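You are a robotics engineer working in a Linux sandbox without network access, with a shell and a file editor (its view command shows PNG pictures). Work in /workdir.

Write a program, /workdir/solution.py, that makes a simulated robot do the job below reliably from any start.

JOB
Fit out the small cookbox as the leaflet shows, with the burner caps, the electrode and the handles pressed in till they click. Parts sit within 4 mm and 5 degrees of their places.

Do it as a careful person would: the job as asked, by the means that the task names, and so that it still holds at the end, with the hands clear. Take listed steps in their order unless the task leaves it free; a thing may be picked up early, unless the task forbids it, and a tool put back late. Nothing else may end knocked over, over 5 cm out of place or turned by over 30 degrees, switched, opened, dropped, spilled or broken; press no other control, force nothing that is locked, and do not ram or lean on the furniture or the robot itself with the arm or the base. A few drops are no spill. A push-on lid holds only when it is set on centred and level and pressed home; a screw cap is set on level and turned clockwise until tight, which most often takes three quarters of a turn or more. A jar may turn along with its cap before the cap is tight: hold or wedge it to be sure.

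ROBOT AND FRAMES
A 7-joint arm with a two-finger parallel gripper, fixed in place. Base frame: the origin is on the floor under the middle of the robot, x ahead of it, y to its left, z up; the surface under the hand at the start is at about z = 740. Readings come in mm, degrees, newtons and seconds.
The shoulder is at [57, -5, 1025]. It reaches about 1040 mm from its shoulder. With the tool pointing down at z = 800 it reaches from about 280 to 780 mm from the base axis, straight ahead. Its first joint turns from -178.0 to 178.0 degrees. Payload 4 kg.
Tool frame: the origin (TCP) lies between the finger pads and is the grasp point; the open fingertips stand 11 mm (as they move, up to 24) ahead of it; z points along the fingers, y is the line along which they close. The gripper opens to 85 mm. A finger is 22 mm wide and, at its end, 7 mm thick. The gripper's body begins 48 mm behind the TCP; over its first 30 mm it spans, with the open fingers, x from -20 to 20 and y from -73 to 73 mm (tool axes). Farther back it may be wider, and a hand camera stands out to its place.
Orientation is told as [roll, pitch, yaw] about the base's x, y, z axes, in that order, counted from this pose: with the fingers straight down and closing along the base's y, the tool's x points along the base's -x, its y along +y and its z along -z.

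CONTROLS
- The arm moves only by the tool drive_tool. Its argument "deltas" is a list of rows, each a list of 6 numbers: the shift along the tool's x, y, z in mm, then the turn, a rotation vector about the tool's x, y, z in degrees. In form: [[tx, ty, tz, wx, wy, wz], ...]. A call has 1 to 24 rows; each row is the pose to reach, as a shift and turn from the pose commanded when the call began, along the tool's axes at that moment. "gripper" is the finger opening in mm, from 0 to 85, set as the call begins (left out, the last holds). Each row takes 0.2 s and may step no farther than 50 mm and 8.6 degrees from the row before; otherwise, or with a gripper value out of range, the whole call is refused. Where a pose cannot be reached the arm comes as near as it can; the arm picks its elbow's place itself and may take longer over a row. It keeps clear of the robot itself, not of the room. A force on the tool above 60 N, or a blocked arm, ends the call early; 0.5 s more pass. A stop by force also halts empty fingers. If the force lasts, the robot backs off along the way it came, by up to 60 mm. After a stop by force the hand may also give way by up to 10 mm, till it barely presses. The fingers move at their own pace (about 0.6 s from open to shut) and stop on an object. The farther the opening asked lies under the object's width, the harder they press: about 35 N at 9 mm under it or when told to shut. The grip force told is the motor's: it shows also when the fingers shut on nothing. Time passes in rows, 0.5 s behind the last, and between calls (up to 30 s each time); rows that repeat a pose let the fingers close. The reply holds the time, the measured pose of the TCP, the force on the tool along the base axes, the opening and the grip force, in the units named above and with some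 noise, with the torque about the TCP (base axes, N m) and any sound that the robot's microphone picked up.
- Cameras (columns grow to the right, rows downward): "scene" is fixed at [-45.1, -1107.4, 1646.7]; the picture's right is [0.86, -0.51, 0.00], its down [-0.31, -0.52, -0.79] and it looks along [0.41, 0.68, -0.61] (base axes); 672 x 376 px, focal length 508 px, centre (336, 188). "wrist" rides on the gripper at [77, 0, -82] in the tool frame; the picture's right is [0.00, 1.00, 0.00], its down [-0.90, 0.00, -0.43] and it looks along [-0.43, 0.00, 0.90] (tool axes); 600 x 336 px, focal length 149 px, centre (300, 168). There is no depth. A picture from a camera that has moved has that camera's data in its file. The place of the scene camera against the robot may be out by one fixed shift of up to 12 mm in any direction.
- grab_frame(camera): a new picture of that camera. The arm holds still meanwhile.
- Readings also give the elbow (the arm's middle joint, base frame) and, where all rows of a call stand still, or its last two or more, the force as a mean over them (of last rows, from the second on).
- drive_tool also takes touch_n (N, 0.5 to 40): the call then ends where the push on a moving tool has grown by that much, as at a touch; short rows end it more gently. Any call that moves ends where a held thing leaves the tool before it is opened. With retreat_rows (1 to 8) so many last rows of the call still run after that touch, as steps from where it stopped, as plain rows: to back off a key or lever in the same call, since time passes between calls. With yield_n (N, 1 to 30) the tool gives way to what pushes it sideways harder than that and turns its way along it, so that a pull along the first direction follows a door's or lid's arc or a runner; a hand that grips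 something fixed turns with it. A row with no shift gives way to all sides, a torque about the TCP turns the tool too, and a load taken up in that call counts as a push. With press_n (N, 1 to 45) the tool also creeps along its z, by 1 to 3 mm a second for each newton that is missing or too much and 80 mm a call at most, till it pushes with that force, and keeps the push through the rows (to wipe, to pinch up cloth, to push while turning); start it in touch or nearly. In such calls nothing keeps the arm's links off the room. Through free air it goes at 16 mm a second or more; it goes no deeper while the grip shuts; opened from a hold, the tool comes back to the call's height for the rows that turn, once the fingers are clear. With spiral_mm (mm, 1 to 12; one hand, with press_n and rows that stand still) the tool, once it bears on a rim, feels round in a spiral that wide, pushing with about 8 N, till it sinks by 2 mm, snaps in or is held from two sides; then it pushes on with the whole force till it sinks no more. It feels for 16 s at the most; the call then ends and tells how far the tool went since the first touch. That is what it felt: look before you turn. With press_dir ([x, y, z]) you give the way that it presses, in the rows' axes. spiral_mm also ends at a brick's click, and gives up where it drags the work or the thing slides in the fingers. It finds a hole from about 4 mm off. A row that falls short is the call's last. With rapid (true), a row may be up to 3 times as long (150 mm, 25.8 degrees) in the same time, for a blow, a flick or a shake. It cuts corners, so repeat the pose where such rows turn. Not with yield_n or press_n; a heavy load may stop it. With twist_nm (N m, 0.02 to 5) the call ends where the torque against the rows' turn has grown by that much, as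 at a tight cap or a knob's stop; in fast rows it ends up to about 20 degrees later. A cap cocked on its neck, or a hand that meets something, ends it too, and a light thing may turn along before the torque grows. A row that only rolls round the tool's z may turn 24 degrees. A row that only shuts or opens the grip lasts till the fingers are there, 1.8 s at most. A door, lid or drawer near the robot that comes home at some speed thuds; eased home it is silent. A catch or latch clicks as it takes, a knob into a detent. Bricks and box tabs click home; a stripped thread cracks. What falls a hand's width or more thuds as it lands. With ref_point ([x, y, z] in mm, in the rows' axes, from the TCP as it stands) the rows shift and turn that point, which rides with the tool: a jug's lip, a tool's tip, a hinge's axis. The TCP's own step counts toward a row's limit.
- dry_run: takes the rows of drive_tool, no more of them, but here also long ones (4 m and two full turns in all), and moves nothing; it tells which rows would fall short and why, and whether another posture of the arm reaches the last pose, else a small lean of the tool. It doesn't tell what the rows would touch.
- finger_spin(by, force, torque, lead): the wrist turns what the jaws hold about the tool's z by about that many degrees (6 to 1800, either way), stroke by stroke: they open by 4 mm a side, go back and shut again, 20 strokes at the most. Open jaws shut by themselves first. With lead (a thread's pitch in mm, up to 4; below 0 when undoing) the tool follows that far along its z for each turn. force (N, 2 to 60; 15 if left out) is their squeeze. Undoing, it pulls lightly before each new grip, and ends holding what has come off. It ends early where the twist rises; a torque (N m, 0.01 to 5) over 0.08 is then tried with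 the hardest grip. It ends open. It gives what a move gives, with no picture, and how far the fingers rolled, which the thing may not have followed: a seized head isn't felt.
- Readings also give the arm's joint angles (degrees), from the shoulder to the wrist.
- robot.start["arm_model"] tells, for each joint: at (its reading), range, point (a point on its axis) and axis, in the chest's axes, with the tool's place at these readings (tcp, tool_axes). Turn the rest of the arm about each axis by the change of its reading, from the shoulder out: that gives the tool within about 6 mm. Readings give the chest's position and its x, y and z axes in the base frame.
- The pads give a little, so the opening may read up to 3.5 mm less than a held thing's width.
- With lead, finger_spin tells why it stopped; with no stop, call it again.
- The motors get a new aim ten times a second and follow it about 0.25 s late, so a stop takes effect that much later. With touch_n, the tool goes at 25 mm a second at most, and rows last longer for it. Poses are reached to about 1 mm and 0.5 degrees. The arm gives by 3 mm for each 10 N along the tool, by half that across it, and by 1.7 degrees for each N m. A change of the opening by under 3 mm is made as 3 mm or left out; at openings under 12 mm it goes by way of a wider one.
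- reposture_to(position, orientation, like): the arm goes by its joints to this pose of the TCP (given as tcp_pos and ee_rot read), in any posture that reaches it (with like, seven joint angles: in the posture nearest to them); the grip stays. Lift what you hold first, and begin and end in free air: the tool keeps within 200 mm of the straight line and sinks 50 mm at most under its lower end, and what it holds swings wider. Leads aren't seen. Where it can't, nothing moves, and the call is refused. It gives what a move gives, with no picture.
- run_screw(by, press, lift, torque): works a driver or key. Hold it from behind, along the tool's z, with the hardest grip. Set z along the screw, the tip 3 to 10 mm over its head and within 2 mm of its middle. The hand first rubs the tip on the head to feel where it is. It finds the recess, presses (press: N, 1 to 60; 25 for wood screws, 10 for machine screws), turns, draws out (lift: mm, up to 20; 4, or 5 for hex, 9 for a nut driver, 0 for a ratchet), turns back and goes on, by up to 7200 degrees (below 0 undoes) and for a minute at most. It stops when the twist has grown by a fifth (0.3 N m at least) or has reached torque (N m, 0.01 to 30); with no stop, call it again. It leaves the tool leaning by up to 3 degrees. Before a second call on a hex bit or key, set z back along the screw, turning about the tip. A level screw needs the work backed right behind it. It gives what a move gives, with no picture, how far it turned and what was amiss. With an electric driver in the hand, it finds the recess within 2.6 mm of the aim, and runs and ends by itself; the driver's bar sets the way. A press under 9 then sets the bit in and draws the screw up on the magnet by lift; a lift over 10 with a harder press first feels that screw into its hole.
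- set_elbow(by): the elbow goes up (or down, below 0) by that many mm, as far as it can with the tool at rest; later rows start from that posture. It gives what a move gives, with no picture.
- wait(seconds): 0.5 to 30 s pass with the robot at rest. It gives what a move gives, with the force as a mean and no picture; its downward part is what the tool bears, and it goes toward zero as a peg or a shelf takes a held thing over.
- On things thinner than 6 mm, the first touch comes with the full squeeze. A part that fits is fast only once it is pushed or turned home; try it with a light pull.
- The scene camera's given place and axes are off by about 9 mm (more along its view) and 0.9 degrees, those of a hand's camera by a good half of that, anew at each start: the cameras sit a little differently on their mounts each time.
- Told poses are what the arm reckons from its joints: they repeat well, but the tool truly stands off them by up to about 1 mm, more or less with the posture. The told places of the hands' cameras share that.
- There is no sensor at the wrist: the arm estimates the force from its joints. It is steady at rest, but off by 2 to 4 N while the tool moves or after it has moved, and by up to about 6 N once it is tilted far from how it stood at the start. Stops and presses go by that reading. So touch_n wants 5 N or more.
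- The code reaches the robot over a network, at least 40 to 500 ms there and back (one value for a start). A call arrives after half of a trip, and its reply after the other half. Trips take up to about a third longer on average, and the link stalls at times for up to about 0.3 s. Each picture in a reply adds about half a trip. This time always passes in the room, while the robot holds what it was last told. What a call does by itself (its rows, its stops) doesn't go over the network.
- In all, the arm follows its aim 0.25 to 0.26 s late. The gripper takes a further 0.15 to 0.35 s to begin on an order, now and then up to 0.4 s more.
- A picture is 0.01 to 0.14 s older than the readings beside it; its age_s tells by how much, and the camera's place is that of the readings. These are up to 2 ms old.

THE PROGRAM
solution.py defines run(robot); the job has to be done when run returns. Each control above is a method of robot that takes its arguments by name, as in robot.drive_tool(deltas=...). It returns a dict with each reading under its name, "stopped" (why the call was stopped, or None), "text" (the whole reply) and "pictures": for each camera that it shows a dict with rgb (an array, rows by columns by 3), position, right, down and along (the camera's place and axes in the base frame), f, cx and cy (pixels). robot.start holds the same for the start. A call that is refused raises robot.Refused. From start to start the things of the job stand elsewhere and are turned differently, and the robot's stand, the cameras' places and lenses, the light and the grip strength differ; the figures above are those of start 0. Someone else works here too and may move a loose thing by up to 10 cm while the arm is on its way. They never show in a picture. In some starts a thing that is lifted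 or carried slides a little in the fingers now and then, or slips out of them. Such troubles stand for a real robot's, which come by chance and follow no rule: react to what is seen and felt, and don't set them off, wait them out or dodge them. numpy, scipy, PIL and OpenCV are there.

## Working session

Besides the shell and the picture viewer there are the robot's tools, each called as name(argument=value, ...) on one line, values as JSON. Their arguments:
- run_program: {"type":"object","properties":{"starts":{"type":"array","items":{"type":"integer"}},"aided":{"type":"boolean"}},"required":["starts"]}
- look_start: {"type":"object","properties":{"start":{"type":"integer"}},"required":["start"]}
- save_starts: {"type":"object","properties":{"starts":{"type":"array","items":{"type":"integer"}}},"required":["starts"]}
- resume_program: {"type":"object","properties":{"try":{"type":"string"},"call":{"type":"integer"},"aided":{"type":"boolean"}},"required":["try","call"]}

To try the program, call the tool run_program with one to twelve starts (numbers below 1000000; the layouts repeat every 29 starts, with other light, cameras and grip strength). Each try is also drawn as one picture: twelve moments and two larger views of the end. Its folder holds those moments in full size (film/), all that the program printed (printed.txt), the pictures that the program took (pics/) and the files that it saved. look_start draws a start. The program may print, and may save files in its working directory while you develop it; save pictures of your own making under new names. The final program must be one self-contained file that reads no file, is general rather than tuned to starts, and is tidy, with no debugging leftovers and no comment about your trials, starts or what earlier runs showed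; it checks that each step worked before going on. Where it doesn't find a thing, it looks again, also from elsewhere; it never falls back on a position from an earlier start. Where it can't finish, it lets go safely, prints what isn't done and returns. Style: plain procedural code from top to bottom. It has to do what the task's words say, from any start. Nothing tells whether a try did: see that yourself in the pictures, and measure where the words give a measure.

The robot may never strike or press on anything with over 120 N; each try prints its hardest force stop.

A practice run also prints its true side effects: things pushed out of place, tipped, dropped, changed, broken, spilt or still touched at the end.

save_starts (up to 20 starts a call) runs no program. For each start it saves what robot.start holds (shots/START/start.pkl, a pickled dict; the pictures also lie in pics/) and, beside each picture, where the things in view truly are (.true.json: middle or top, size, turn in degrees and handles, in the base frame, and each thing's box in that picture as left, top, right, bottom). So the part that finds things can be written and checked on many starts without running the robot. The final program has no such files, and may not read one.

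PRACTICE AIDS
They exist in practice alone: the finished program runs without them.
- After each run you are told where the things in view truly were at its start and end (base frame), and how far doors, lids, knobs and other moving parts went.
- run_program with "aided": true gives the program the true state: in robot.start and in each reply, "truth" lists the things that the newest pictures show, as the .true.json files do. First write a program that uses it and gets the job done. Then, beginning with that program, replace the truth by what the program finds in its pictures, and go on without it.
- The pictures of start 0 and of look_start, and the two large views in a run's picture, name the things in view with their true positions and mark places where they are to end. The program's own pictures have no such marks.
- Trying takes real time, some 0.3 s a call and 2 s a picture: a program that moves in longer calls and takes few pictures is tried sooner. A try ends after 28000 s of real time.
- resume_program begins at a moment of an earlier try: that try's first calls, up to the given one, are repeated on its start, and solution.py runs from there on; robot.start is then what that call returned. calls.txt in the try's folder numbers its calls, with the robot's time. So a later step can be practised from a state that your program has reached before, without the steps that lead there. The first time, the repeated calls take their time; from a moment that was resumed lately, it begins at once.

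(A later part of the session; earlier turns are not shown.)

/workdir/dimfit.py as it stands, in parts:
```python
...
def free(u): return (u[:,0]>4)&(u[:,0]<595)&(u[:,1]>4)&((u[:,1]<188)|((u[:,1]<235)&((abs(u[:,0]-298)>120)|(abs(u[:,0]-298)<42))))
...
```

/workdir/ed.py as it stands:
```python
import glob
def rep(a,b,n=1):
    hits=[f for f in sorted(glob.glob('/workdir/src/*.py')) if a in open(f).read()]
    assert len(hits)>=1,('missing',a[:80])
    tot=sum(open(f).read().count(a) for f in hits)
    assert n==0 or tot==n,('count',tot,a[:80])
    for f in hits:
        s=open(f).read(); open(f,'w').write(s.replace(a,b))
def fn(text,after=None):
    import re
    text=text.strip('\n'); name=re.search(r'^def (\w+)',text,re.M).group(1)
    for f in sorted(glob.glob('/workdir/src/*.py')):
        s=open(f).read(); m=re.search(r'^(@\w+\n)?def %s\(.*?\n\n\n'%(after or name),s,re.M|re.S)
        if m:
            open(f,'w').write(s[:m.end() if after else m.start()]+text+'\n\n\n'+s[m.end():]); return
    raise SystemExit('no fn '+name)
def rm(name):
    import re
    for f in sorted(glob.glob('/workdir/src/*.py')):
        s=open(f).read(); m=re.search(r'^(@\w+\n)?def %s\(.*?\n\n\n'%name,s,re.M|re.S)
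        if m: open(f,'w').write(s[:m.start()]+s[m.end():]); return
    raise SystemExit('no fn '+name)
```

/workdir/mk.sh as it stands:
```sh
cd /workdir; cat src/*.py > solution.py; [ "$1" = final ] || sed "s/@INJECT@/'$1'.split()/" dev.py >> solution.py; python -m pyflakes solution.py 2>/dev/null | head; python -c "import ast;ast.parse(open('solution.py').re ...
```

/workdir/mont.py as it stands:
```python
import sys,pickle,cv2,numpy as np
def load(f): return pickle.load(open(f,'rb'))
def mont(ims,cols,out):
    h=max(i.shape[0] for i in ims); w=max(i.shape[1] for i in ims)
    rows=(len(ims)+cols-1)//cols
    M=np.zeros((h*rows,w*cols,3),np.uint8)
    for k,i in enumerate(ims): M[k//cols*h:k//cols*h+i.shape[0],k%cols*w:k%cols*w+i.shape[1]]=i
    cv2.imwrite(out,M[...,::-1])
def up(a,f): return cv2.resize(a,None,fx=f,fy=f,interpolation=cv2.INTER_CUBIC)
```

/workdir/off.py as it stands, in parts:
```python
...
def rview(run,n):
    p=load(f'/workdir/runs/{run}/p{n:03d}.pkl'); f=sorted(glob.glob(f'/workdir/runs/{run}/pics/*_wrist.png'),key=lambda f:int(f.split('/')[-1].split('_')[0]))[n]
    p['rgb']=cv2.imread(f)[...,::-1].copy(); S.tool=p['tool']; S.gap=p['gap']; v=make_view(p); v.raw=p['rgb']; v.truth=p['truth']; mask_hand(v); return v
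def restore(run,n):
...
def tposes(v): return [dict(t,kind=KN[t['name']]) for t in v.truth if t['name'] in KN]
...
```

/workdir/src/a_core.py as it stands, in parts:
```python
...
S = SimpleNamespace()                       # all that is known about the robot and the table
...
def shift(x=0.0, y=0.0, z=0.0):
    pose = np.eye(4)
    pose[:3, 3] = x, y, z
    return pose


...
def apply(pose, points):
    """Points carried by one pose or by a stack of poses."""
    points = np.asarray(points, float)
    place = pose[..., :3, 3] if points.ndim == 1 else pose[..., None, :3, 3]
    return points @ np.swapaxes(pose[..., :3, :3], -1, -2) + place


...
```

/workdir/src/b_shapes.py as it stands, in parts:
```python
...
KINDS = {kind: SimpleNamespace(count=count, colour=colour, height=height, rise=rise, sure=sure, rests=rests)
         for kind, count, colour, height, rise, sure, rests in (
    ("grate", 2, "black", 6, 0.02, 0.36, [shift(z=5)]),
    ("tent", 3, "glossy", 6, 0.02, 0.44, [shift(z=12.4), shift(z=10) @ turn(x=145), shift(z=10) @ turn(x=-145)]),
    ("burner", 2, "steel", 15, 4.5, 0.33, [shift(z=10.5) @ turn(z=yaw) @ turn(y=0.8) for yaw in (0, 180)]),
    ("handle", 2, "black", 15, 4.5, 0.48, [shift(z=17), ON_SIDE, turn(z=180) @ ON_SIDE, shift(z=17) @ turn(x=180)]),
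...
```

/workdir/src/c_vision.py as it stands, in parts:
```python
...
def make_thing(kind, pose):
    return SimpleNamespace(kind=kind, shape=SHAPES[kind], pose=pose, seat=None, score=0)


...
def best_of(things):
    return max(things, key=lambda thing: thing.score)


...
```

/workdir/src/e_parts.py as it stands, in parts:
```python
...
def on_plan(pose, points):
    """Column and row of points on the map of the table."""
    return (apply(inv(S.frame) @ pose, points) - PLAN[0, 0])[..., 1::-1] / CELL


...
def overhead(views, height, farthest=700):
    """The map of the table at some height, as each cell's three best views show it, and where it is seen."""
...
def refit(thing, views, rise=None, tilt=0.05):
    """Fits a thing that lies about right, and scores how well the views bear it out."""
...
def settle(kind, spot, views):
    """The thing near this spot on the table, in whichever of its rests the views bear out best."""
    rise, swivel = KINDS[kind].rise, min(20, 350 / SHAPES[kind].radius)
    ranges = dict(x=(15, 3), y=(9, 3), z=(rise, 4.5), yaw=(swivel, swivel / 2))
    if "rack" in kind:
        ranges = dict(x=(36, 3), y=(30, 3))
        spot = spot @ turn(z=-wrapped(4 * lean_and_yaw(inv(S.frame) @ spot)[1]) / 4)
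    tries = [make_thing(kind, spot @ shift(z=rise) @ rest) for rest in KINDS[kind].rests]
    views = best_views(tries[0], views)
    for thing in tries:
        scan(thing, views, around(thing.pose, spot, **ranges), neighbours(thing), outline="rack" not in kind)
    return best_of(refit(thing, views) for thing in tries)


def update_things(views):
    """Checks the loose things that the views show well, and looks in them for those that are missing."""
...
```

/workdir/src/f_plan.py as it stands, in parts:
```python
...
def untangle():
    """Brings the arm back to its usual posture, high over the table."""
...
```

```bash
cd /workdir;  export OMP_NUM_THREADS=1 OPENBLAS_NUM_THREADS=1; cat > t12.py <<'EOF'
from off import *
import off
I=[]
for run in sys.argv[1:]:
    c=np.array([t for m in range(5,25) for t in tposes(rview(run,m)) if t['kind']=='electrode'][-1]['centre'])
    restore(run,25); V=[rview(run,k) for k in [*range(5,11),*range(15,25)]]
    S.things=[t for t in S.things if t.kind!='electrode']
    bm=off.best_matches
    def spy(tint,free,room,*a):
        r=bm(tint,free,room,*a); col,row=on_plan(shift(),c).astype(int)
        print(run,apply(inv(S.frame),c),[ (inv(S.frame)@s)[:2,3].round().tolist() for s in r])
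        sl=np.s_[row-35:row+35,col-35:col+35]
        C=overhead(V,30)[0]
        for im in [*C[:,row-35:row+35,col-35:col+35],np.dstack([tint[sl]*150+60]*3),np.dstack([free[sl]*255,room[sl]*255,0*room[sl]])]: I.append(cv2.resize(np.uint8(im.clip(0,255)),None,fx=4,fy=4,interpolation=0))
        return r
    off.best_matches=spy
    K=off.KINDS; off.KINDS=type('D',(dict,),{'items':lambda s:[('electrode',s['electrode'])]})(K); update_things(V); off.KINDS=K; off.best_matches=bm
mont(I,5,'v/a.png')
EOF
python t12.py 015_start5 016_start13 017_start50 017_start55; tail -n +14 v/t10.txt
```

```text
015_start5 [-261.04  255.35   20.81] [[-262.0, 254.0], [176.0, 570.0], [-278.0, 554.0], [-278.0, 570.0], [-286.0, 410.0], [-286.0, -226.0], [-280.0, 342.0], [-62.0, -186.0]]
016_start13 [-170.95 -170.4    19.67] [[-172.0, -172.0], [-278.0, 404.0], [-278.0, 328.0], [-278.0, -44.0], [202.0, 238.0], [-274.0, 552.0], [-274.0, 568.0], [-282.0, -350.0]]
017_start50 [-192.63  184.39   20.89] [[-194.0, 184.0], [-276.0, -140.0], [-276.0, 582.0], [-274.0, 560.0], [-278.0, -238.0], [-282.0, 322.0], [-134.0, -566.0], [-274.0, -26.0]]
017_start55 [-176.13  218.04   20.26] [[-178.0, 218.0], [156.0, 322.0], [-276.0, 558.0], [156.0, 336.0], [-276.0, 50.0], [-278.0, 582.0], [164.0, 348.0], [-282.0, -16.0]]
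016_start14 1.3,1.3/0.2 1.6,1.6/- -,-/0.2 -,-/0.3 1.2,-/1.1 1.6,1.6/0.1 1.7,1.7/0.0
017_start44 1.6,1.6/0.2 -,-/0.2 1.9,1.9/0.0 1.9,1.9/0.6 1.8,1.8/0.4 1.2,1.2/0.1 2.0,2.0/0.0
```

View /workdir/v/a.png

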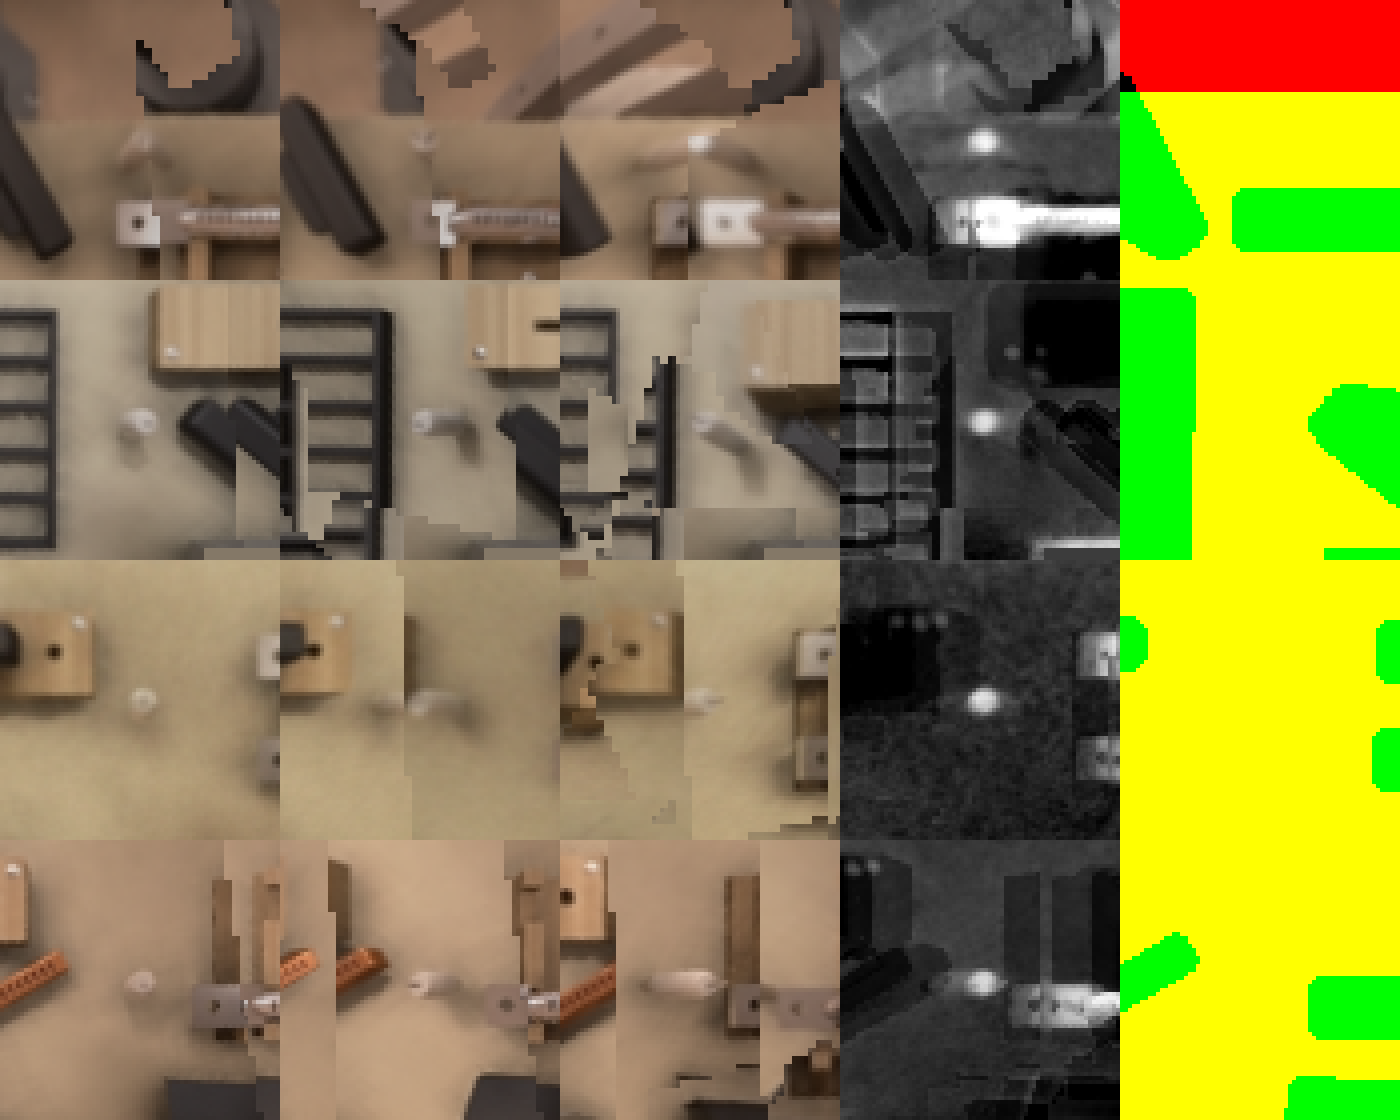

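```bash
cd /workdir && pkill -f t10.py; python - <<'EOF'
from ed import *
rep("    return best_of(refit(thing, views) for thing in tries)","    return best_of(refit(thing, views) for thing in [*tries, make_thing(kind, spot @ KINDS[kind].rests[0])])")
EOF
sed -i "s/\[24\]+sorted(\(.*\))\[-6:\]/[24]+sorted(\1)[-2:]/" t10.py; export OMP_NUM_THREADS=1 OPENBLAS_NUM_THREADS=1; (python t10.py 015 > v/t10a.txt 2>&1 & python t10.py 016,017 > v/t10b.txt 2>&1; wait); cat v/t10a.txt v/t10b.txt; bash mk.sh ""
```

```text
015_start0 1.0,1.0/0.2 1.9,2.0/0.2 1.5,1.5/0.3
015_start1 1.0,1.0/0.3 1.4,1.4/0.8 1.4,1.3/0.4
015_start2 1.9,1.9/0.3 2.3,2.3/0.3 1.7,1.7/0.1
015_start3 1.6,1.6/0.2 1.7,1.7/0.3 1.9,1.9/0.3
015_start4 0.4,0.4/0.2 2.0,2.0/0.2 0.9,0.9/0.4
015_start5 0.9,0.9/0.2 -,-/0.2 1.2,1.2/0.5
015_start6 1.1,1.1/0.2 -,-/0.6 1.2,1.2/0.4
015_start7 1.5,1.5/0.3 -,-/- 1.5,1.5/0.0
015_start8 2.1,2.1/0.6 2.4,2.4/0.5 1.9,1.9/0.2
015_start9 1.3,1.3/0.2 -,-/0.0 -,-/0.2
016_start10 1.4,1.4/0.3 -,-/0.6 2.0,2.0/0.4
016_start11 1.2,1.2/0.3 -,-/0.6 1.7,1.8/0.3
016_start13 1.6,1.6/0.2 -,-/0.3 1.6,1.6/0.0
016_start14 1.3,1.3/0.2 1.6,1.6/0.1 1.7,1.7/0.0
017_start44 1.6,1.6/0.2 1.2,1.3/0.1 2.0,2.0/0.0
017_start46 -,1.6/0.7 1.2,1.2/0.1 0.9,0.9/0.1
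017_start47 2.0,2.0/0.2 -,-/0.5 2.1,2.2/0.2
017_start48 1.2,1.2/0.3 2.0,-/0.8 1.5,1.6/0.2
017_start49 1.3,1.3/0.2 1.4,1.4/0.4 1.8,1.8/0.2
017_start50 1.0,1.0/0.2 -,-/0.5 1.4,1.4/0.1
017_start51 0.8,0.8/0.2 -,-/0.1 0.8,0.8/0.0
017_start52 1.8,1.7/0.3 -,-/0.1 1.6,1.6/0.3
017_start53 1.5,1.3/0.2 1.2,1.2/0.1 1.3,1.3/0.2
017_start55 1.7,1.7/0.2 -,-/0.1 2.1,2.1/0.2
1854 solution.py
```

```bash
cd /workdir && cat >> solution.py <<'EOF'
fa2=fit_all
def fit_all(kind):
    if kind=='tent': untangle()
    return fa2(kind)
EOF
```

```text
(no output)
```

run_program(starts=[36,42,45,48,49,54,30,32,33,34,56,57], aided=true)

```text
start 36: the program ran to its end; ended at 406 s after 233 calls; force stops 0; side effects: none; picture: runs/018_start36/film.png
truly, at the start (base frame, mm): short burner middle [426.0, 271.0, 756.0], turned -169.0 degrees; small grate middle [511.0, -299.0, 745.0], turned 0.0 degrees; short burner middle [471.0, 490.0, 752.0], turned 31.0 degrees; small grate middle [729.0, -274.0, 745.0], turned -32.0 degrees; short heat tent middle [592.0, 370.0, 752.0], turned 1.0 degrees; short heat tent middle [690.0, 411.0, 752.0], turned -6.0 degrees; short heat tent middle [787.0, 372.0, 752.0], turned 15.0 degrees; crossover tube middle [413.0, -58.0, 747.0], turned 92.0 degrees; burner cap middle [646.0, 257.0, 749.0], turned -28.0 degrees; burner cap middle [472.0, -170.0, 749.0], turned -104.0 degrees; carry handle middle [515.0, 176.0, 757.0], turned -156.0 degrees; carry handle middle [446.0, -40.0, 763.0], turned 0.0 degrees; spark electrode middle [401.0, 381.0, 760.0], turned -72.0 degrees; small cookbox middle [669.0, 41.0, 786.0], turned -90.0 degrees
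truly, at the end (base frame, mm): short burner middle [666.0, 113.0, 778.0], turned -90.0 degrees; small grate middle [511.0, -299.0, 745.0], turned 0.0 degrees; short burner middle [666.0, -31.0, 778.0], turned -90.0 degrees; small grate middle [729.0, -274.0, 745.0], turned -32.0 degrees; short heat tent middle [592.0, 370.0, 752.0], turned 1.0 degrees; short heat tent middle [690.0, 411.0, 752.0], turned -6.0 degrees; short heat tent middle [787.0, 372.0, 752.0], turned 15.0 degrees; crossover tube middle [413.0, -58.0, 747.0], turned 92.0 degrees; burner cap middle [738.0, 113.0, 788.0], turned -110.0 degrees; burner cap middle [738.0, -31.0, 788.0], turned -22.0 degrees; carry handle middle [515.0, 176.0, 757.0], turned -156.0 degrees; carry handle middle [463.0, -479.0, 757.0], turned 60.0 degrees; spark electrode middle [401.0, 381.0, 760.0], turned -72.0 degrees; small cookbox middle [669.0, 41.0, 786.0], turned -90.0 degrees
Not fitted: 1 x tube, 1 x electrode, 3 x tent, 2 x grate, 2 x handle

start 42: the program ran to its end; ended at 915 s after 549 calls; force stops 1, the hardest at 74 N; side effects: none; picture: runs/018_start42/film.png
truly, at the start (base frame, mm): short burner middle [472.0, -92.0, 759.0], turned 135.0 degrees; small grate middle [55.0, -581.0, 745.0], turned -45.0 degrees; short burner middle [510.0, -130.0, 759.0], turned 135.0 degrees; small grate middle [222.0, -775.0, 745.0], turned 111.0 degrees; short heat tent middle [560.0, -183.0, 752.0], turned -55.0 degrees; short heat tent middle [662.0, -252.0, 752.0], turned -45.0 degrees; short heat tent middle [737.0, -320.0, 752.0], turned -28.0 degrees; crossover tube middle [367.0, -305.0, 747.0], turned -127.0 degrees; burner cap middle [294.0, -319.0, 749.0], turned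 -140.0 degrees; burner cap middle [7.0, -493.0, 749.0], turned 115.0 degrees; carry handle middle [293.0, -267.0, 763.0], turned -45.0 degrees; carry handle middle [216.0, -440.0, 750.0], turned 83.0 degrees; spark electrode middle [155.0, -479.0, 760.0], turned 26.0 degrees; small cookbox middle [396.0, -479.0, 786.0], turned -135.0 degrees
truly, at the end (base frame, mm): short burner middle [445.0, -427.0, 778.0], turned -135.0 degrees; small grate middle [443.0, -431.0, 827.0], turned 45.0 degrees; short burner middle [344.0, -528.0, 778.0], turned -136.0 degrees; small grate middle [349.0, -528.0, 827.0], turned -135.0 degrees; short heat tent middle [396.0, -480.0, 806.0], turned -135.0 degrees; short heat tent middle [446.0, -428.0, 806.0], turned -135.0 degrees; short heat tent middle [346.0, -531.0, 806.0], turned -135.0 degrees; crossover tube middle [410.0, -493.0, 778.0], turned 45.0 degrees; carry handle middle [506.0, -369.0, 823.0], turned 45.0 degrees; carry handle middle [287.0, -589.0, 823.0], turned 46.0 degrees; small cookbox middle [396.0, -479.0, 786.0], turned -135.0 degrees
The cookbox is fitted out.

start 45: the program ran to its end; ended at 778 s after 467 calls; force stops 0; side effects: none; picture: runs/018_start45/film.png
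truly, at the start (base frame, mm): short burner middle [449.0, 269.0, 759.0], turned 180.0 degrees; small grate middle [479.0, -399.0, 745.0], turned -1.0 degrees; short burner middle [503.0, 269.0, 759.0], turned 180.0 degrees; small grate middle [692.0, -351.0, 745.0], turned 64.0 degrees; short heat tent middle [585.0, 238.0, 752.0], turned 170.0 degrees; short heat tent middle [750.0, 222.0, 752.0], turned 5.0 degrees; short heat tent middle [825.0, 205.0, 752.0], turned 3.0 degrees; crossover tube middle [494.0, 77.0, 747.0], turned -110.0 degrees; burner cap middle [515.0, -231.0, 749.0], turned -91.0 degrees; burner cap middle [509.0, -131.0, 749.0], turned -110.0 degrees; carry handle middle [673.0, 241.0, 757.0], turned 155.0 degrees; carry handle middle [446.0, -140.0, 763.0], turned 0.0 degrees; spark electrode middle [532.0, 454.0, 760.0], turned 102.0 degrees; small cookbox middle [669.0, -59.0, 786.0], turned -90.0 degrees
truly, at the end (base frame, mm): small grate middle [670.0, 8.0, 827.0], turned 90.0 degrees; small grate middle [670.0, -126.0, 827.0], turned 90.0 degrees; short heat tent middle [668.0, 13.0, 806.0], turned 90.0 degrees; short heat tent middle [669.0, -59.0, 806.0], turned -90.0 degrees; short heat tent middle [669.0, -132.0, 806.0], turned -90.0 degrees; crossover tube middle [689.0, -59.0, 778.0], turned 90.0 degrees; carry handle middle [669.0, 96.0, 823.0], turned 90.0 degrees; carry handle middle [669.0, -214.0, 823.0], turned 90.0 degrees; small cookbox middle [669.0, -59.0, 786.0], turned -90.0 degrees
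The cookbox is fitted out.

start 48: the program ran to its end; ended at 972 s after 613 calls; force stops 0; side effects: none; picture: runs/018_start48/film.png
truly, at the start (base frame, mm): short burner middle [22.0, 472.0, 759.0], turned -135.0 degrees; small grate middle [560.0, 16.0, 745.0], turned 21.0 degrees; short burner middle [60.0, 510.0, 759.0], turned -135.0 degrees; small grate middle [773.0, 264.0, 745.0], turned 153.0 degrees; short heat tent middle [132.0, 555.0, 752.0], turned 36.0 degrees; short heat tent middle [166.0, 640.0, 752.0], turned 41.0 degrees; short heat tent middle [296.0, 725.0, 752.0], turned -96.0 degrees; crossover tube middle [109.0, 400.0, 747.0], turned -126.0 degrees; burner cap middle [197.0, 395.0, 749.0], turned 105.0 degrees; burner cap middle [370.0, 224.0, 749.0], turned -43.0 degrees; carry handle middle [196.0, 293.0, 763.0], turned 45.0 degrees; carry handle middle [245.0, 172.0, 750.0], turned -132.0 degrees; spark electrode middle [317.0, 277.0, 760.0], turned -140.0 degrees; small cookbox middle [409.0, 396.0, 786.0], turned -45.0 degrees
truly, at the end (base frame, mm): short burner middle [457.0, 343.0, 778.0], turned -45.0 degrees; small grate middle [457.0, 349.0, 827.0], turned 135.0 degrees; short burner middle [356.0, 445.0, 778.0], turned -45.0 degrees; small grate middle [361.0, 444.0, 827.0], turned 135.0 degrees; short heat tent middle [409.0, 397.0, 806.0], turned -45.0 degrees; short heat tent middle [460.0, 345.0, 806.0], turned -45.0 degrees; short heat tent middle [358.0, 447.0, 806.0], turned -45.0 degrees; crossover tube middle [423.0, 410.0, 778.0], turned -45.0 degrees; carry handle middle [299.0, 506.0, 823.0], turned -45.0 degrees; carry handle middle [518.0, 286.0, 823.0], turned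 -45.0 degrees; small cookbox middle [409.0, 396.0, 786.0], turned -45.0 degrees
The cookbox is fitted out.

start 49: the program ran to its end; ended at 955 s after 476 calls; force stops 0; side effects: none; picture: runs/018_start49/film.png
truly, at the start (base frame, mm): short burner middle [399.0, 319.0, 759.0], turned 180.0 degrees; small grate middle [457.0, -309.0, 745.0], turned 172.0 degrees; short burner middle [453.0, 319.0, 759.0], turned 180.0 degrees; small grate middle [683.0, -338.0, 745.0], turned -83.0 degrees; short heat tent middle [521.0, 329.0, 752.0], turned 2.0 degrees; short heat tent middle [631.0, 331.0, 752.0], turned -20.0 degrees; short heat tent middle [822.0, 389.0, 752.0], turned -164.0 degrees; crossover tube middle [486.0, 71.0, 747.0], turned -89.0 degrees; burner cap middle [467.0, 194.0, 749.0], turned 55.0 degrees; burner cap middle [775.0, -189.0, 749.0], turned 23.0 degrees; carry handle middle [445.0, -153.0, 760.0], turned 78.0 degrees; carry handle middle [473.0, -48.0, 757.0], turned 167.0 degrees; spark electrode middle [429.0, 207.0, 760.0], turned -165.0 degrees; small cookbox middle [619.0, -9.0, 786.0], turned -90.0 degrees
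truly, at the end (base frame, mm): small grate middle [619.0, 58.0, 827.0], turned -90.0 degrees; short burner middle [616.0, 63.0, 778.0], turned -90.0 degrees; small grate middle [619.0, -76.0, 827.0], turned -90.0 degrees; short heat tent middle [620.0, 63.0, 806.0], turned -90.0 degrees; short heat tent middle [618.0, -9.0, 806.0], turned -90.0 degrees; short heat tent middle [620.0, -81.0, 806.0], turned 90.0 degrees; crossover tube middle [639.0, -9.0, 778.0], turned 90.0 degrees; carry handle middle [619.0, 146.0, 823.0], turned 90.0 degrees; carry handle middle [619.0, -164.0, 823.0], turned -91.0 degrees; small cookbox middle [619.0, -9.0, 786.0], turned -90.0 degrees
The cookbox is fitted out.

start 54: the program ran to its end; ended at 327 s after 141 calls; force stops 0; side effects: none; picture: runs/018_start54/film.png
truly, at the start (base frame, mm): short burner middle [385.0, 549.0, 751.0], turned 25.0 degrees; small grate middle [451.0, -225.0, 745.0], turned 1.0 degrees; short burner middle [353.0, 332.0, 750.0], turned 176.0 degrees; small grate middle [668.0, -231.0, 745.0], turned 180.0 degrees; short heat tent middle [542.0, 441.0, 752.0], turned 2.0 degrees; short heat tent middle [622.0, 441.0, 752.0], turned 0.0 degrees; short heat tent middle [764.0, 383.0, 752.0], turned -86.0 degrees; crossover tube middle [468.0, 161.0, 747.0], turned 73.0 degrees; burner cap middle [454.0, 310.0, 749.0], turned -101.0 degrees; burner cap middle [406.0, 280.0, 749.0], turned -6.0 degrees; carry handle middle [396.0, 169.0, 763.0], turned 0.0 degrees; carry handle middle [396.0, 10.0, 763.0], turned 0.0 degrees; spark electrode middle [433.0, 432.0, 764.0], turned -49.0 degrees; small cookbox middle [619.0, 91.0, 786.0], turned -90.0 degrees
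truly, at the end (base frame, mm): short burner middle [616.0, 19.0, 778.0], turned -90.0 degrees; small grate middle [451.0, -225.0, 745.0], turned 1.0 degrees; short burner middle [616.0, 163.0, 778.0], turned -90.0 degrees; small grate middle [668.0, -231.0, 745.0], turned 180.0 degrees; short heat tent middle [542.0, 441.0, 752.0], turned 2.0 degrees; short heat tent middle [622.0, 441.0, 752.0], turned 0.0 degrees; short heat tent middle [764.0, 383.0, 752.0], turned -86.0 degrees; crossover tube middle [468.0, 161.0, 747.0], turned 73.0 degrees; burner cap middle [688.0, 19.0, 788.0], turned -124.0 degrees; burner cap middle [406.0, 280.0, 749.0], turned -6.0 degrees; carry handle middle [396.0, 169.0, 763.0], turned 0.0 degrees; carry handle middle [396.0, 10.0, 763.0], turned 0.0 degrees; spark electrode middle [433.0, 432.0, 764.0], turned -49.0 degrees; small cookbox middle [619.0, 91.0, 786.0], turned -90.0 degrees
Not fitted: 1 x cap, 1 x tube, 1 x electrode, 3 x tent, 2 x grate, 2 x handle

start 30: the program ran to its end; ended at 1005 s after 550 calls; force stops 0; side effects: none; picture: runs/018_start30/film.png
truly, at the start (base frame, mm): short burner middle [226.0, 376.0, 750.0], turned 123.0 degrees; small grate middle [562.0, -24.0, 745.0], turned 45.0 degrees; short burner middle [235.0, 596.0, 750.0], turned -136.0 degrees; small grate middle [807.0, 106.0, 745.0], turned 93.0 degrees; short heat tent middle [159.0, 510.0, 752.0], turned 42.0 degrees; short heat tent middle [475.0, 550.0, 752.0], turned 49.0 degrees; short heat tent middle [303.0, 601.0, 752.0], turned 46.0 degrees; crossover tube middle [311.0, 295.0, 747.0], turned 143.0 degrees; burner cap middle [340.0, 481.0, 749.0], turned -159.0 degrees; burner cap middle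 [659.0, 233.0, 749.0], turned -72.0 degrees; carry handle middle [70.0, 347.0, 750.0], turned 46.0 degrees; carry handle middle [379.0, 110.0, 763.0], turned 45.0 degrees; spark electrode middle [422.0, 189.0, 760.0], turned -163.0 degrees
truly, at the end (base frame, mm): small grate middle [431.0, 375.0, 827.0], turned 136.0 degrees; small grate middle [528.0, 281.0, 827.0], turned 136.0 degrees; short heat tent middle [480.0, 328.0, 806.0], turned -44.0 degrees; short heat tent middle [530.0, 277.0, 806.0], turned -44.0 degrees; short heat tent middle [428.0, 378.0, 806.0], turned -44.0 degrees; crossover tube middle [494.0, 342.0, 778.0], turned -45.0 degrees; carry handle middle [590.0, 220.0, 823.0], turned 136.0 degrees; carry handle middle [368.0, 436.0, 823.0], turned 136.0 degrees; small cookbox middle [479.0, 328.0, 786.0], turned -44.0 degrees
The cookbox is fitted out.

start 32: the program ran to its end; ended at 891 s after 475 calls; force stops 0; side effects: none; picture: runs/018_start32/film.png
truly, at the start (base frame, mm): short burner middle [414.0, 245.0, 751.0], turned -6.0 degrees; small grate middle [521.0, -434.0, 745.0], turned -10.0 degrees; short burner middle [503.0, 269.0, 759.0], turned 180.0 degrees; small grate middle [812.0, -382.0, 745.0], turned -90.0 degrees; short heat tent middle [599.0, 278.0, 752.0], turned 0.0 degrees; short heat tent middle [665.0, 273.0, 752.0], turned 3.0 degrees; short heat tent middle [754.0, 358.0, 752.0], turned 166.0 degrees; crossover tube middle [533.0, 18.0, 747.0], turned -84.0 degrees; burner cap middle [470.0, 134.0, 749.0], turned 132.0 degrees; burner cap middle [485.0, -194.0, 749.0], turned 34.0 degrees; carry handle middle [446.0, 19.0, 763.0], turned 0.0 degrees; carry handle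 middle [412.0, -160.0, 757.0], turned -2.0 degrees; spark electrode middle [549.0, 165.0, 760.0], turned -61.0 degrees
truly, at the end (base frame, mm): small grate middle [670.0, 9.0, 827.0], turned 90.0 degrees; small grate middle [670.0, -127.0, 827.0], turned -90.0 degrees; short heat tent middle [670.0, 13.0, 806.0], turned -90.0 degrees; short heat tent middle [669.0, -59.0, 806.0], turned -90.0 degrees; short heat tent middle [669.0, -131.0, 806.0], turned 90.0 degrees; crossover tube middle [689.0, -58.0, 778.0], turned 90.0 degrees; carry handle middle [669.0, 96.0, 823.0], turned -90.0 degrees; carry handle middle [669.0, -214.0, 823.0], turned 90.0 degrees; small cookbox middle [669.0, -59.0, 786.0], turned -90.0 degrees; cookbox leaflet middle [903.0, -58.0, 873.0], turned -87.0 degrees
The cookbox is fitted out.

start 33: the program ran to its end; ended at 918 s after 474 calls; force stops 0; side effects: none; picture: runs/018_start33/film.png
truly, at the start (base frame, mm): short burner middle [299.0, 469.0, 759.0], turned 180.0 degrees; small grate middle [325.0, -205.0, 745.0], turned 171.0 degrees; short burner middle [353.0, 469.0, 759.0], turned 180.0 degrees; small grate middle [587.0, -230.0, 745.0], turned 95.0 degrees; short heat tent middle [417.0, 508.0, 752.0], turned 3.0 degrees; short heat tent middle [498.0, 575.0, 752.0], turned -178.0 degrees; short heat tent middle [696.0, 459.0, 752.0], turned 22.0 degrees; crossover tube middle [253.0, 145.0, 747.0], turned -98.0 degrees; burner cap middle [346.0, 57.0, 749.0], turned -180.0 degrees; burner cap middle [358.0, -37.0, 749.0], turned 28.0 degrees; carry handle middle [437.0, 370.0, 757.0], turned 74.0 degrees; carry handle middle [575.0, -104.0, 757.0], turned 53.0 degrees;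 spark electrode middle [378.0, 47.0, 760.0], turned -170.0 degrees; small cookbox middle [519.0, 141.0, 786.0], turned -90.0 degrees; cookbox leaflet middle [791.0, 89.0, 873.0], turned -86.0 degrees
truly, at the end (base frame, mm): short burner middle [517.0, 213.0, 778.0], turned -90.0 degrees; small grate middle [520.0, 209.0, 827.0], turned -90.0 degrees; small grate middle [520.0, 74.0, 827.0], turned 90.0 degrees; short heat tent middle [519.0, 141.0, 806.0], turned -90.0 degrees; short heat tent middle [520.0, 69.0, 806.0], turned 90.0 degrees; short heat tent middle [519.0, 214.0, 806.0], turned -90.0 degrees; crossover tube middle [539.0, 141.0, 778.0], turned 90.0 degrees; carry handle middle [519.0, 296.0, 823.0], turned 90.0 degrees; carry handle middle [519.0, -14.0, 823.0], turned 90.0 degrees; small cookbox middle [519.0, 141.0, 786.0], turned -90.0 degrees
The cookbox is fitted out.

start 34: the program ran to its end; ended at 895 s after 525 calls; force stops 0; side effects: none; picture: runs/018_start34/film.png
truly, at the start (base frame, mm): short burner middle [499.0, 269.0, 759.0], turned 180.0 degrees; small grate middle [535.0, -386.0, 745.0], turned 4.0 degrees; short burner middle [553.0, 269.0, 759.0], turned 180.0 degrees; small grate middle [786.0, -441.0, 745.0], turned 93.0 degrees; short heat tent middle [619.0, 273.0, 752.0], turned 6.0 degrees; short heat tent middle [715.0, 275.0, 752.0], turned -14.0 degrees; short heat tent middle [848.0, 261.0, 752.0], turned -171.0 degrees; crossover tube middle [571.0, -122.0, 747.0], turned 96.0 degrees; burner cap middle [634.0, 135.0, 749.0], turned 78.0 degrees; carry handle middle [476.0, 131.0, 750.0], turned -79.0 degrees; carry handle middle [496.0, -140.0, 763.0], turned 0.0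 degrees; spark electrode middle [462.0, 197.0, 760.0], turned 135.0 degrees; small cookbox middle [719.0, -59.0, 786.0], turned -90.0 degrees
truly, at the end (base frame, mm): small grate middle [720.0, 8.0, 827.0], turned 90.0 degrees; small grate middle [719.0, -127.0, 827.0], turned 90.0 degrees; short heat tent middle [719.0, 13.0, 806.0], turned -90.0 degrees; short heat tent middle [719.0, -59.0, 806.0], turned -90.0 degrees; short heat tent middle [719.0, -131.0, 806.0], turned -90.0 degrees; crossover tube middle [739.0, -59.0, 778.0], turned 90.0 degrees; carry handle middle [719.0, -214.0, 823.0], turned -91.0 degrees; carry handle middle [719.0, 96.0, 823.0], turned 90.0 degrees; small cookbox middle [719.0, -59.0, 786.0], turned -90.0 degrees
The arm could not go back to its usual posture.
The cookbox is fitted out.

start 56: the program ran to its end; ended at 1100 s after 624 calls; force stops 0; side effects: none; picture: runs/018_start56/film.png
truly, at the start (base frame, mm): short burner middle [267.0, 542.0, 750.0], turned 180.0 degrees; small grate middle [348.0, -174.0, 745.0], turned -2.0 degrees; short burner middle [353.0, 469.0, 759.0], turned 180.0 degrees; small grate middle [604.0, -226.0, 745.0], turned 94.0 degrees; short heat tent middle [419.0, 474.0, 752.0], turned -9.0 degrees; short heat tent middle [520.0, 515.0, 752.0], turned -10.0 degrees; short heat tent middle [637.0, 505.0, 752.0], turned 7.0 degrees; crossover tube middle [372.0, 203.0, 747.0], turned 78.0 degrees; burner cap middle [341.0, 103.0, 749.0], turned -137.0 degrees; burner cap middle [378.0, 26.0, 749.0], turned 123.0 degrees; carry handle middle [296.0, 219.0, 763.0], turned 0.0 degrees; carry handle middle [312.0, -30.0, 757.0], turned 97.0 degrees;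 spark electrode middle [366.0, 327.0, 760.0], turned -112.0 degrees; small cookbox middle [519.0, 141.0, 786.0], turned -90.0 degrees; cookbox leaflet middle [751.0, 105.0, 873.0], turned -91.0 degrees
truly, at the end (base frame, mm): small grate middle [519.0, 208.0, 827.0], turned 90.0 degrees; small grate middle [519.0, 73.0, 827.0], turned 90.0 degrees; short heat tent middle [519.0, 141.0, 806.0], turned -90.0 degrees; short heat tent middle [519.0, 69.0, 806.0], turned -90.0 degrees; short heat tent middle [519.0, 213.0, 806.0], turned 90.0 degrees; crossover tube middle [539.0, 141.0, 778.0], turned 90.0 degrees; carry handle middle [519.0, -14.0, 823.0], turned -90.0 degrees; carry handle middle [519.0, 296.0, 823.0], turned -90.0 degrees; small cookbox middle [519.0, 141.0, 786.0], turned -90.0 degrees; cookbox leaflet middle [751.0, 105.0, 873.0], turned -91.0 degrees
The cookbox is fitted out.

start 57: the program ran to its end; ended at 589 s after 364 calls; force stops 0; side effects: none; picture: runs/018_start57/film.png
truly, at the start (base frame, mm): short burner middle [349.0, 319.0, 759.0], turned 180.0 degrees; small grate middle [431.0, -427.0, 745.0], turned 2.0 degrees; short burner middle [403.0, 319.0, 759.0], turned 180.0 degrees; small grate middle [680.0, -343.0, 745.0], turned 92.0 degrees; short heat tent middle [474.0, 299.0, 752.0], turned -2.0 degrees; short heat tent middle [548.0, 291.0, 752.0], turned 0.0 degrees; short heat tent middle [777.0, 245.0, 752.0], turned -75.0 degrees; crossover tube middle [297.0, 29.0, 747.0], turned 93.0 degrees; burner cap middle [421.0, 155.0, 749.0], turned 54.0 degrees; burner cap middle [484.0, -218.0, 749.0], turned -41.0 degrees; carry handle middle [346.0, 69.0, 763.0], turned 0.0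 degrees; carry handle middle [407.0, 21.0, 757.0], turned 11.0 degrees; spark electrode middle [600.0, 350.0, 760.0], turned 4.0 degrees; small cookbox middle [569.0, -9.0, 786.0], turned -90.0 degrees; cookbox leaflet middle [829.0, -38.0, 873.0], turned -86.0 degrees
truly, at the end (base frame, mm): short burner middle [566.0, -80.0, 778.0], turned -90.0 degrees; small grate middle [431.0, -427.0, 745.0], turned 2.0 degrees; small grate middle [680.0, -343.0, 745.0], turned 92.0 degrees; short heat tent middle [569.0, -9.0, 806.0], turned -90.0 degrees; short heat tent middle [569.0, 64.0, 806.0], turned -90.0 degrees; short heat tent middle [798.0, 243.0, 752.0], turned -58.0 degrees; crossover tube middle [589.0, -9.0, 778.0], turned 90.0 degrees; burner cap middle [638.0, -81.0, 788.0], turned 54.0 degrees; carry handle middle [346.0, 69.0, 763.0], turned 0.0 degrees; carry handle middle [407.0, 21.0, 757.0], turned 11.0 degrees; small cookbox middle [569.0, -9.0, 786.0], turned -90.0 degrees
Not fitted: 1 x tent, 2 x grate, 2 x handle
```

```bash
cd /workdir; python story.py 018 600; grep -h -A1 REPOSTURE runs/018*/log.txt | cut -c1-110 | head -30; grep -B6 -A3 -i "above 60\|force" runs/018_start42/log.txt | cut -c1-260 | head -30
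```

```text
== 018_start30 L1 1005 c550 p185  END cpu 205
  0 bur REPOSTURE hu(5,0.7 e5/3) st(5,0.7 e4/3) SEAT
  368 tub NONE SLIDE SEAT
  506 ten REPOSTURE SEAT
  648 gra st(0,0.7 e50/0) hu(2,0.5 e53/2) st(2,0.8 e27/2) SEAT ih50 drop drop drop hu(0,1.9) SEAT
  859 han LAY90 trav- gone pick- LAY90 REACH REACH LAY0 SEAT
== 018_start32 L3 891 c475 p162  END cpu 135
  164 bur st(66,0.9 e2/17) SEAT ih5
  489 ten REPOSTURE SEAT
== 018_start33 L4 918 c474 p162  END cpu 121
  360 tub SEAT hit9 pick- SEAT
  501 ten REPOSTURE SEAT
== 018_start34 L5 895 c525 p175  END cpu 130
  430 ten REPOSTURE SEAT
  772 han LAY90 SEAT REPOSTURE REPOSTURE
== 018_start36 L7 406 c233 p91  END cpu 96
  318 han LAY0 NONE NONE NONE NONE NONE NONE GAVEUP
== 018_start42 L13 915 c549 p180  END cpu 137
  0 bur trav- SEAT
  267 cap SEAT hit9 hit9
  403 ele SEAT hit8 hit8
  465 ten REPOSTURE SEAT
  511 ten SEAT gone pick- SEAT
  809 han LAY90 SEAT
== 018_start45 L16 778 c467 p161  END cpu 119
  410 ten REPOSTURE SEAT
== 018_start48 L19 972 c613 p195  END cpu 143
  392 ten REPOSTURE SEAT
  678 han LAY90 pick- LAY90 LAY90 SEAT hit8 hit8 hit8 hit9 hit8 ih4 aside LAY90 REACH REACH SEAT
== 018_start49 L20 955 c476 p162  END cpu 138
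  520 ten REPOSTURE SEAT
== 018_start54 L25 327 c141 p54  END cpu 87
  0 bur REPOSTURE SEAT
  308 cap NONE NONE NONE NONE NONE NONE GAVEUP
== 018_start56 L27 1100 c624 p200  END cpu 150
  464 ten REPOSTURE SEAT
  755 han SEAT hit9 hit9 hit9 hit8 hit8 aside LAY90 REACH LAY0 drop lay- LAY90 REACH REACH REACH trav- SEAT hit23 pick- SEAT
== 018_start57 L28 589 c364 p137  END cpu 116
  395 ten REPOSTURE SEAT
  439 ten SEAT gone pick- SEAT
  501 ten SEAT drop NONE NONE NONE NONE NONE NONE GAVEUP
   1 c2 p0    REPOSTURE [119.5, -46.7, 81.4, 95.8, 46.0, 92.2, 140.2]
   1 c2 p0    [-7.5, 19.2, 0.4, 87.0, 0.0, 73.7, 0.2]
--
 508 c257 p91  REPOSTURE [25.4, 5.2, -24.3, 110.1, 5.2, 43.4, -7.4]
 508 c257 p91  [46.3, 19.3, -1.2, 87.0, 0.4, 73.8, -0.2]
--
 491 c245 p88  REPOSTURE [53.4, 25.1, 71.6, 99.8, -35.9, 53.5, 29.1]
 491 c245 p88  [2.7, 19.1, 0.3, 87.0, -0.5, 73.9, 0.8]
--
 504 c246 p88  REPOSTURE [74.8, 6.6, 36.5, 109.2, 13.0, 48.8, -46.1]
 504 c246 p88  [32.3, 19.2, 0.5, 87.0, 0.0, 73.7, 0.2]
--
 432 c252 p91  REPOSTURE [2.3, 21.1, -1.1, 88.3, 1.9, 48.8, -4.3]
 432 c252 p91  [1.2, 19.3, -1.9, 86.9, 0.9, 73.9, -0.7]
--
 853 c504 p171    REPOSTURE [-26.8, 34.2, 4.5, 72.2, 147.4, -53.5, -137.8]
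 858 c507 p171   feel (True, 'left 2.5', array([  -0.3, -156.6,   89.6])) 
 862 c511 p171     REPOSTURE [-28.2, 32.6, 3.9, 77.3, 142.3, -48.5, -131.5]
 862 c511 p171     [-21.1, 19.2, -2.5, 87.1, 0.9, 73.7, -0.7]
--
 467 c268 p89  REPOSTURE [-43.1, 10.3, 5.7, 103.5, -3.3, 44.4, 5.6]
 467 c268 p89  [-47.1, 19.0, 0.2, 87.3, -0.2, 73.4, 0.5]
--
 413 c237 p87  REPOSTURE [-23.2, 17.9, -35.0, 97.2, 18.1, 47.0, -18.2]
 413 c237 p87  [2.5, 19.1, -0.1, 87.2, 0.1, 73.5, 0.4]
--
 394 c231 p84  REPOSTURE [54.2, 7.1, -12.6, 107.6, 13.3, 45.4, -29.2]
 394 c231 p84  [59.1, 19.0, -1.6, 87.4, 0.7, 73.4, -0.6]
--
 522 c247 p88  REPOSTURE [12.9, 9.0, 0.6, 105.1, 6.8, 44.5, -16.4]
  12 c8 p3    ! stops so far: 1, the hardest at 74 N / stopped in row 2: the force on the tool passed its limit at 74 N (the readings are from after the stop) F [0.2, 1.9, 2.6] gap 85.1 ([411.9, 320.4, 1053.5], [-8.5, 19.8, -141.8], [-5.9, 16.8, -54.4, 96.9, 9
  13 c9 p3    ! stops so far: 1, the hardest at 74 N F [20.0, -37.7, -1.2] gap 85.1 ([415.6, 309.9, 1054.0], [-2.5, 17.7, -139.9], [0.0, 16.8, -51.2, 94.8, 15.5, 57.2, -14.0])
  14 c9 p3   travel ('FAILED', '[-85.5 334.3 315.8] yaw45 tilt164', '[-64.4 309.9 314. ] yaw40 tilt162') 
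  14 c9 p3   spot_box box [ -84.2 -477.8   -0. ] yaw-45 tilt0 s0.53  [9s]
```

```bash
cd /workdir; head -5 runs/018_start42/moves.txt | cut -c1-200; python - <<'EOF'
from off import *
I=[cv2.imread(f)[...,::-1] for f in sorted(glob.glob('runs/018_start42/pics/*_wrist.png'),key=lambda f:int(f.split('/')[-1].split('_')[0]))[:4]]
I+=[cv2.resize(cv2.imread(f)[...,::-1],(600,336)) for f in glob.glob('runs/018_start42/pics/*_scene.png')[:1]+sorted(glob.glob('runs/018_start42/film/*'))[:1]]
mont(I,3,'v/a.png')
EOF
```

```text
1 4.8 20 [393.6, -334.8, 1056.1] [0.2, 16.0, 135.1] [-57.4, 12.3, -15.1, 93.4, 4.5, 58.7, -3.7] [3.1, -1.5, 1.8] 85.1 {'gripper': 85.0}
3 7.3 7 [516.6, -121.5, 1056.0] [-0.1, 16.0, 165.1] [-37.9, 13.7, -28.7, 93.1, 8.8, 59.1, -7.7] [2.8, -1.4, 1.0] 85.1 {'gripper': 85.0}
5 9.8 7 [517.3, 122.7, 1055.8] [0.0, 15.8, -165.1] [-16.3, 15.8, -40.5, 92.5, 14.0, 60.1, -12.2] [1.4, 0.2, 1.0] 85.1 {'gripper': 85.0}
7 12.1 7 [411.9, 313.6, 1053.9] [-5.3, 18.2, -141.1] [-2.7, 16.8, -53.0, 95.6, 12.9, 55.7, -12.7] [14.2, -39.3, -0.7] 85.1 {'gripper': 85.0}
8 13.0 2 [411.9, 320.4, 1053.5] [-8.5, 19.8, -141.8] [-5.9, 16.8, -54.4, 96.9, 9.3, 52.5, -9.4] [0.2, 1.9, 2.6] 85.1 {'gripper': 85.0}
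```

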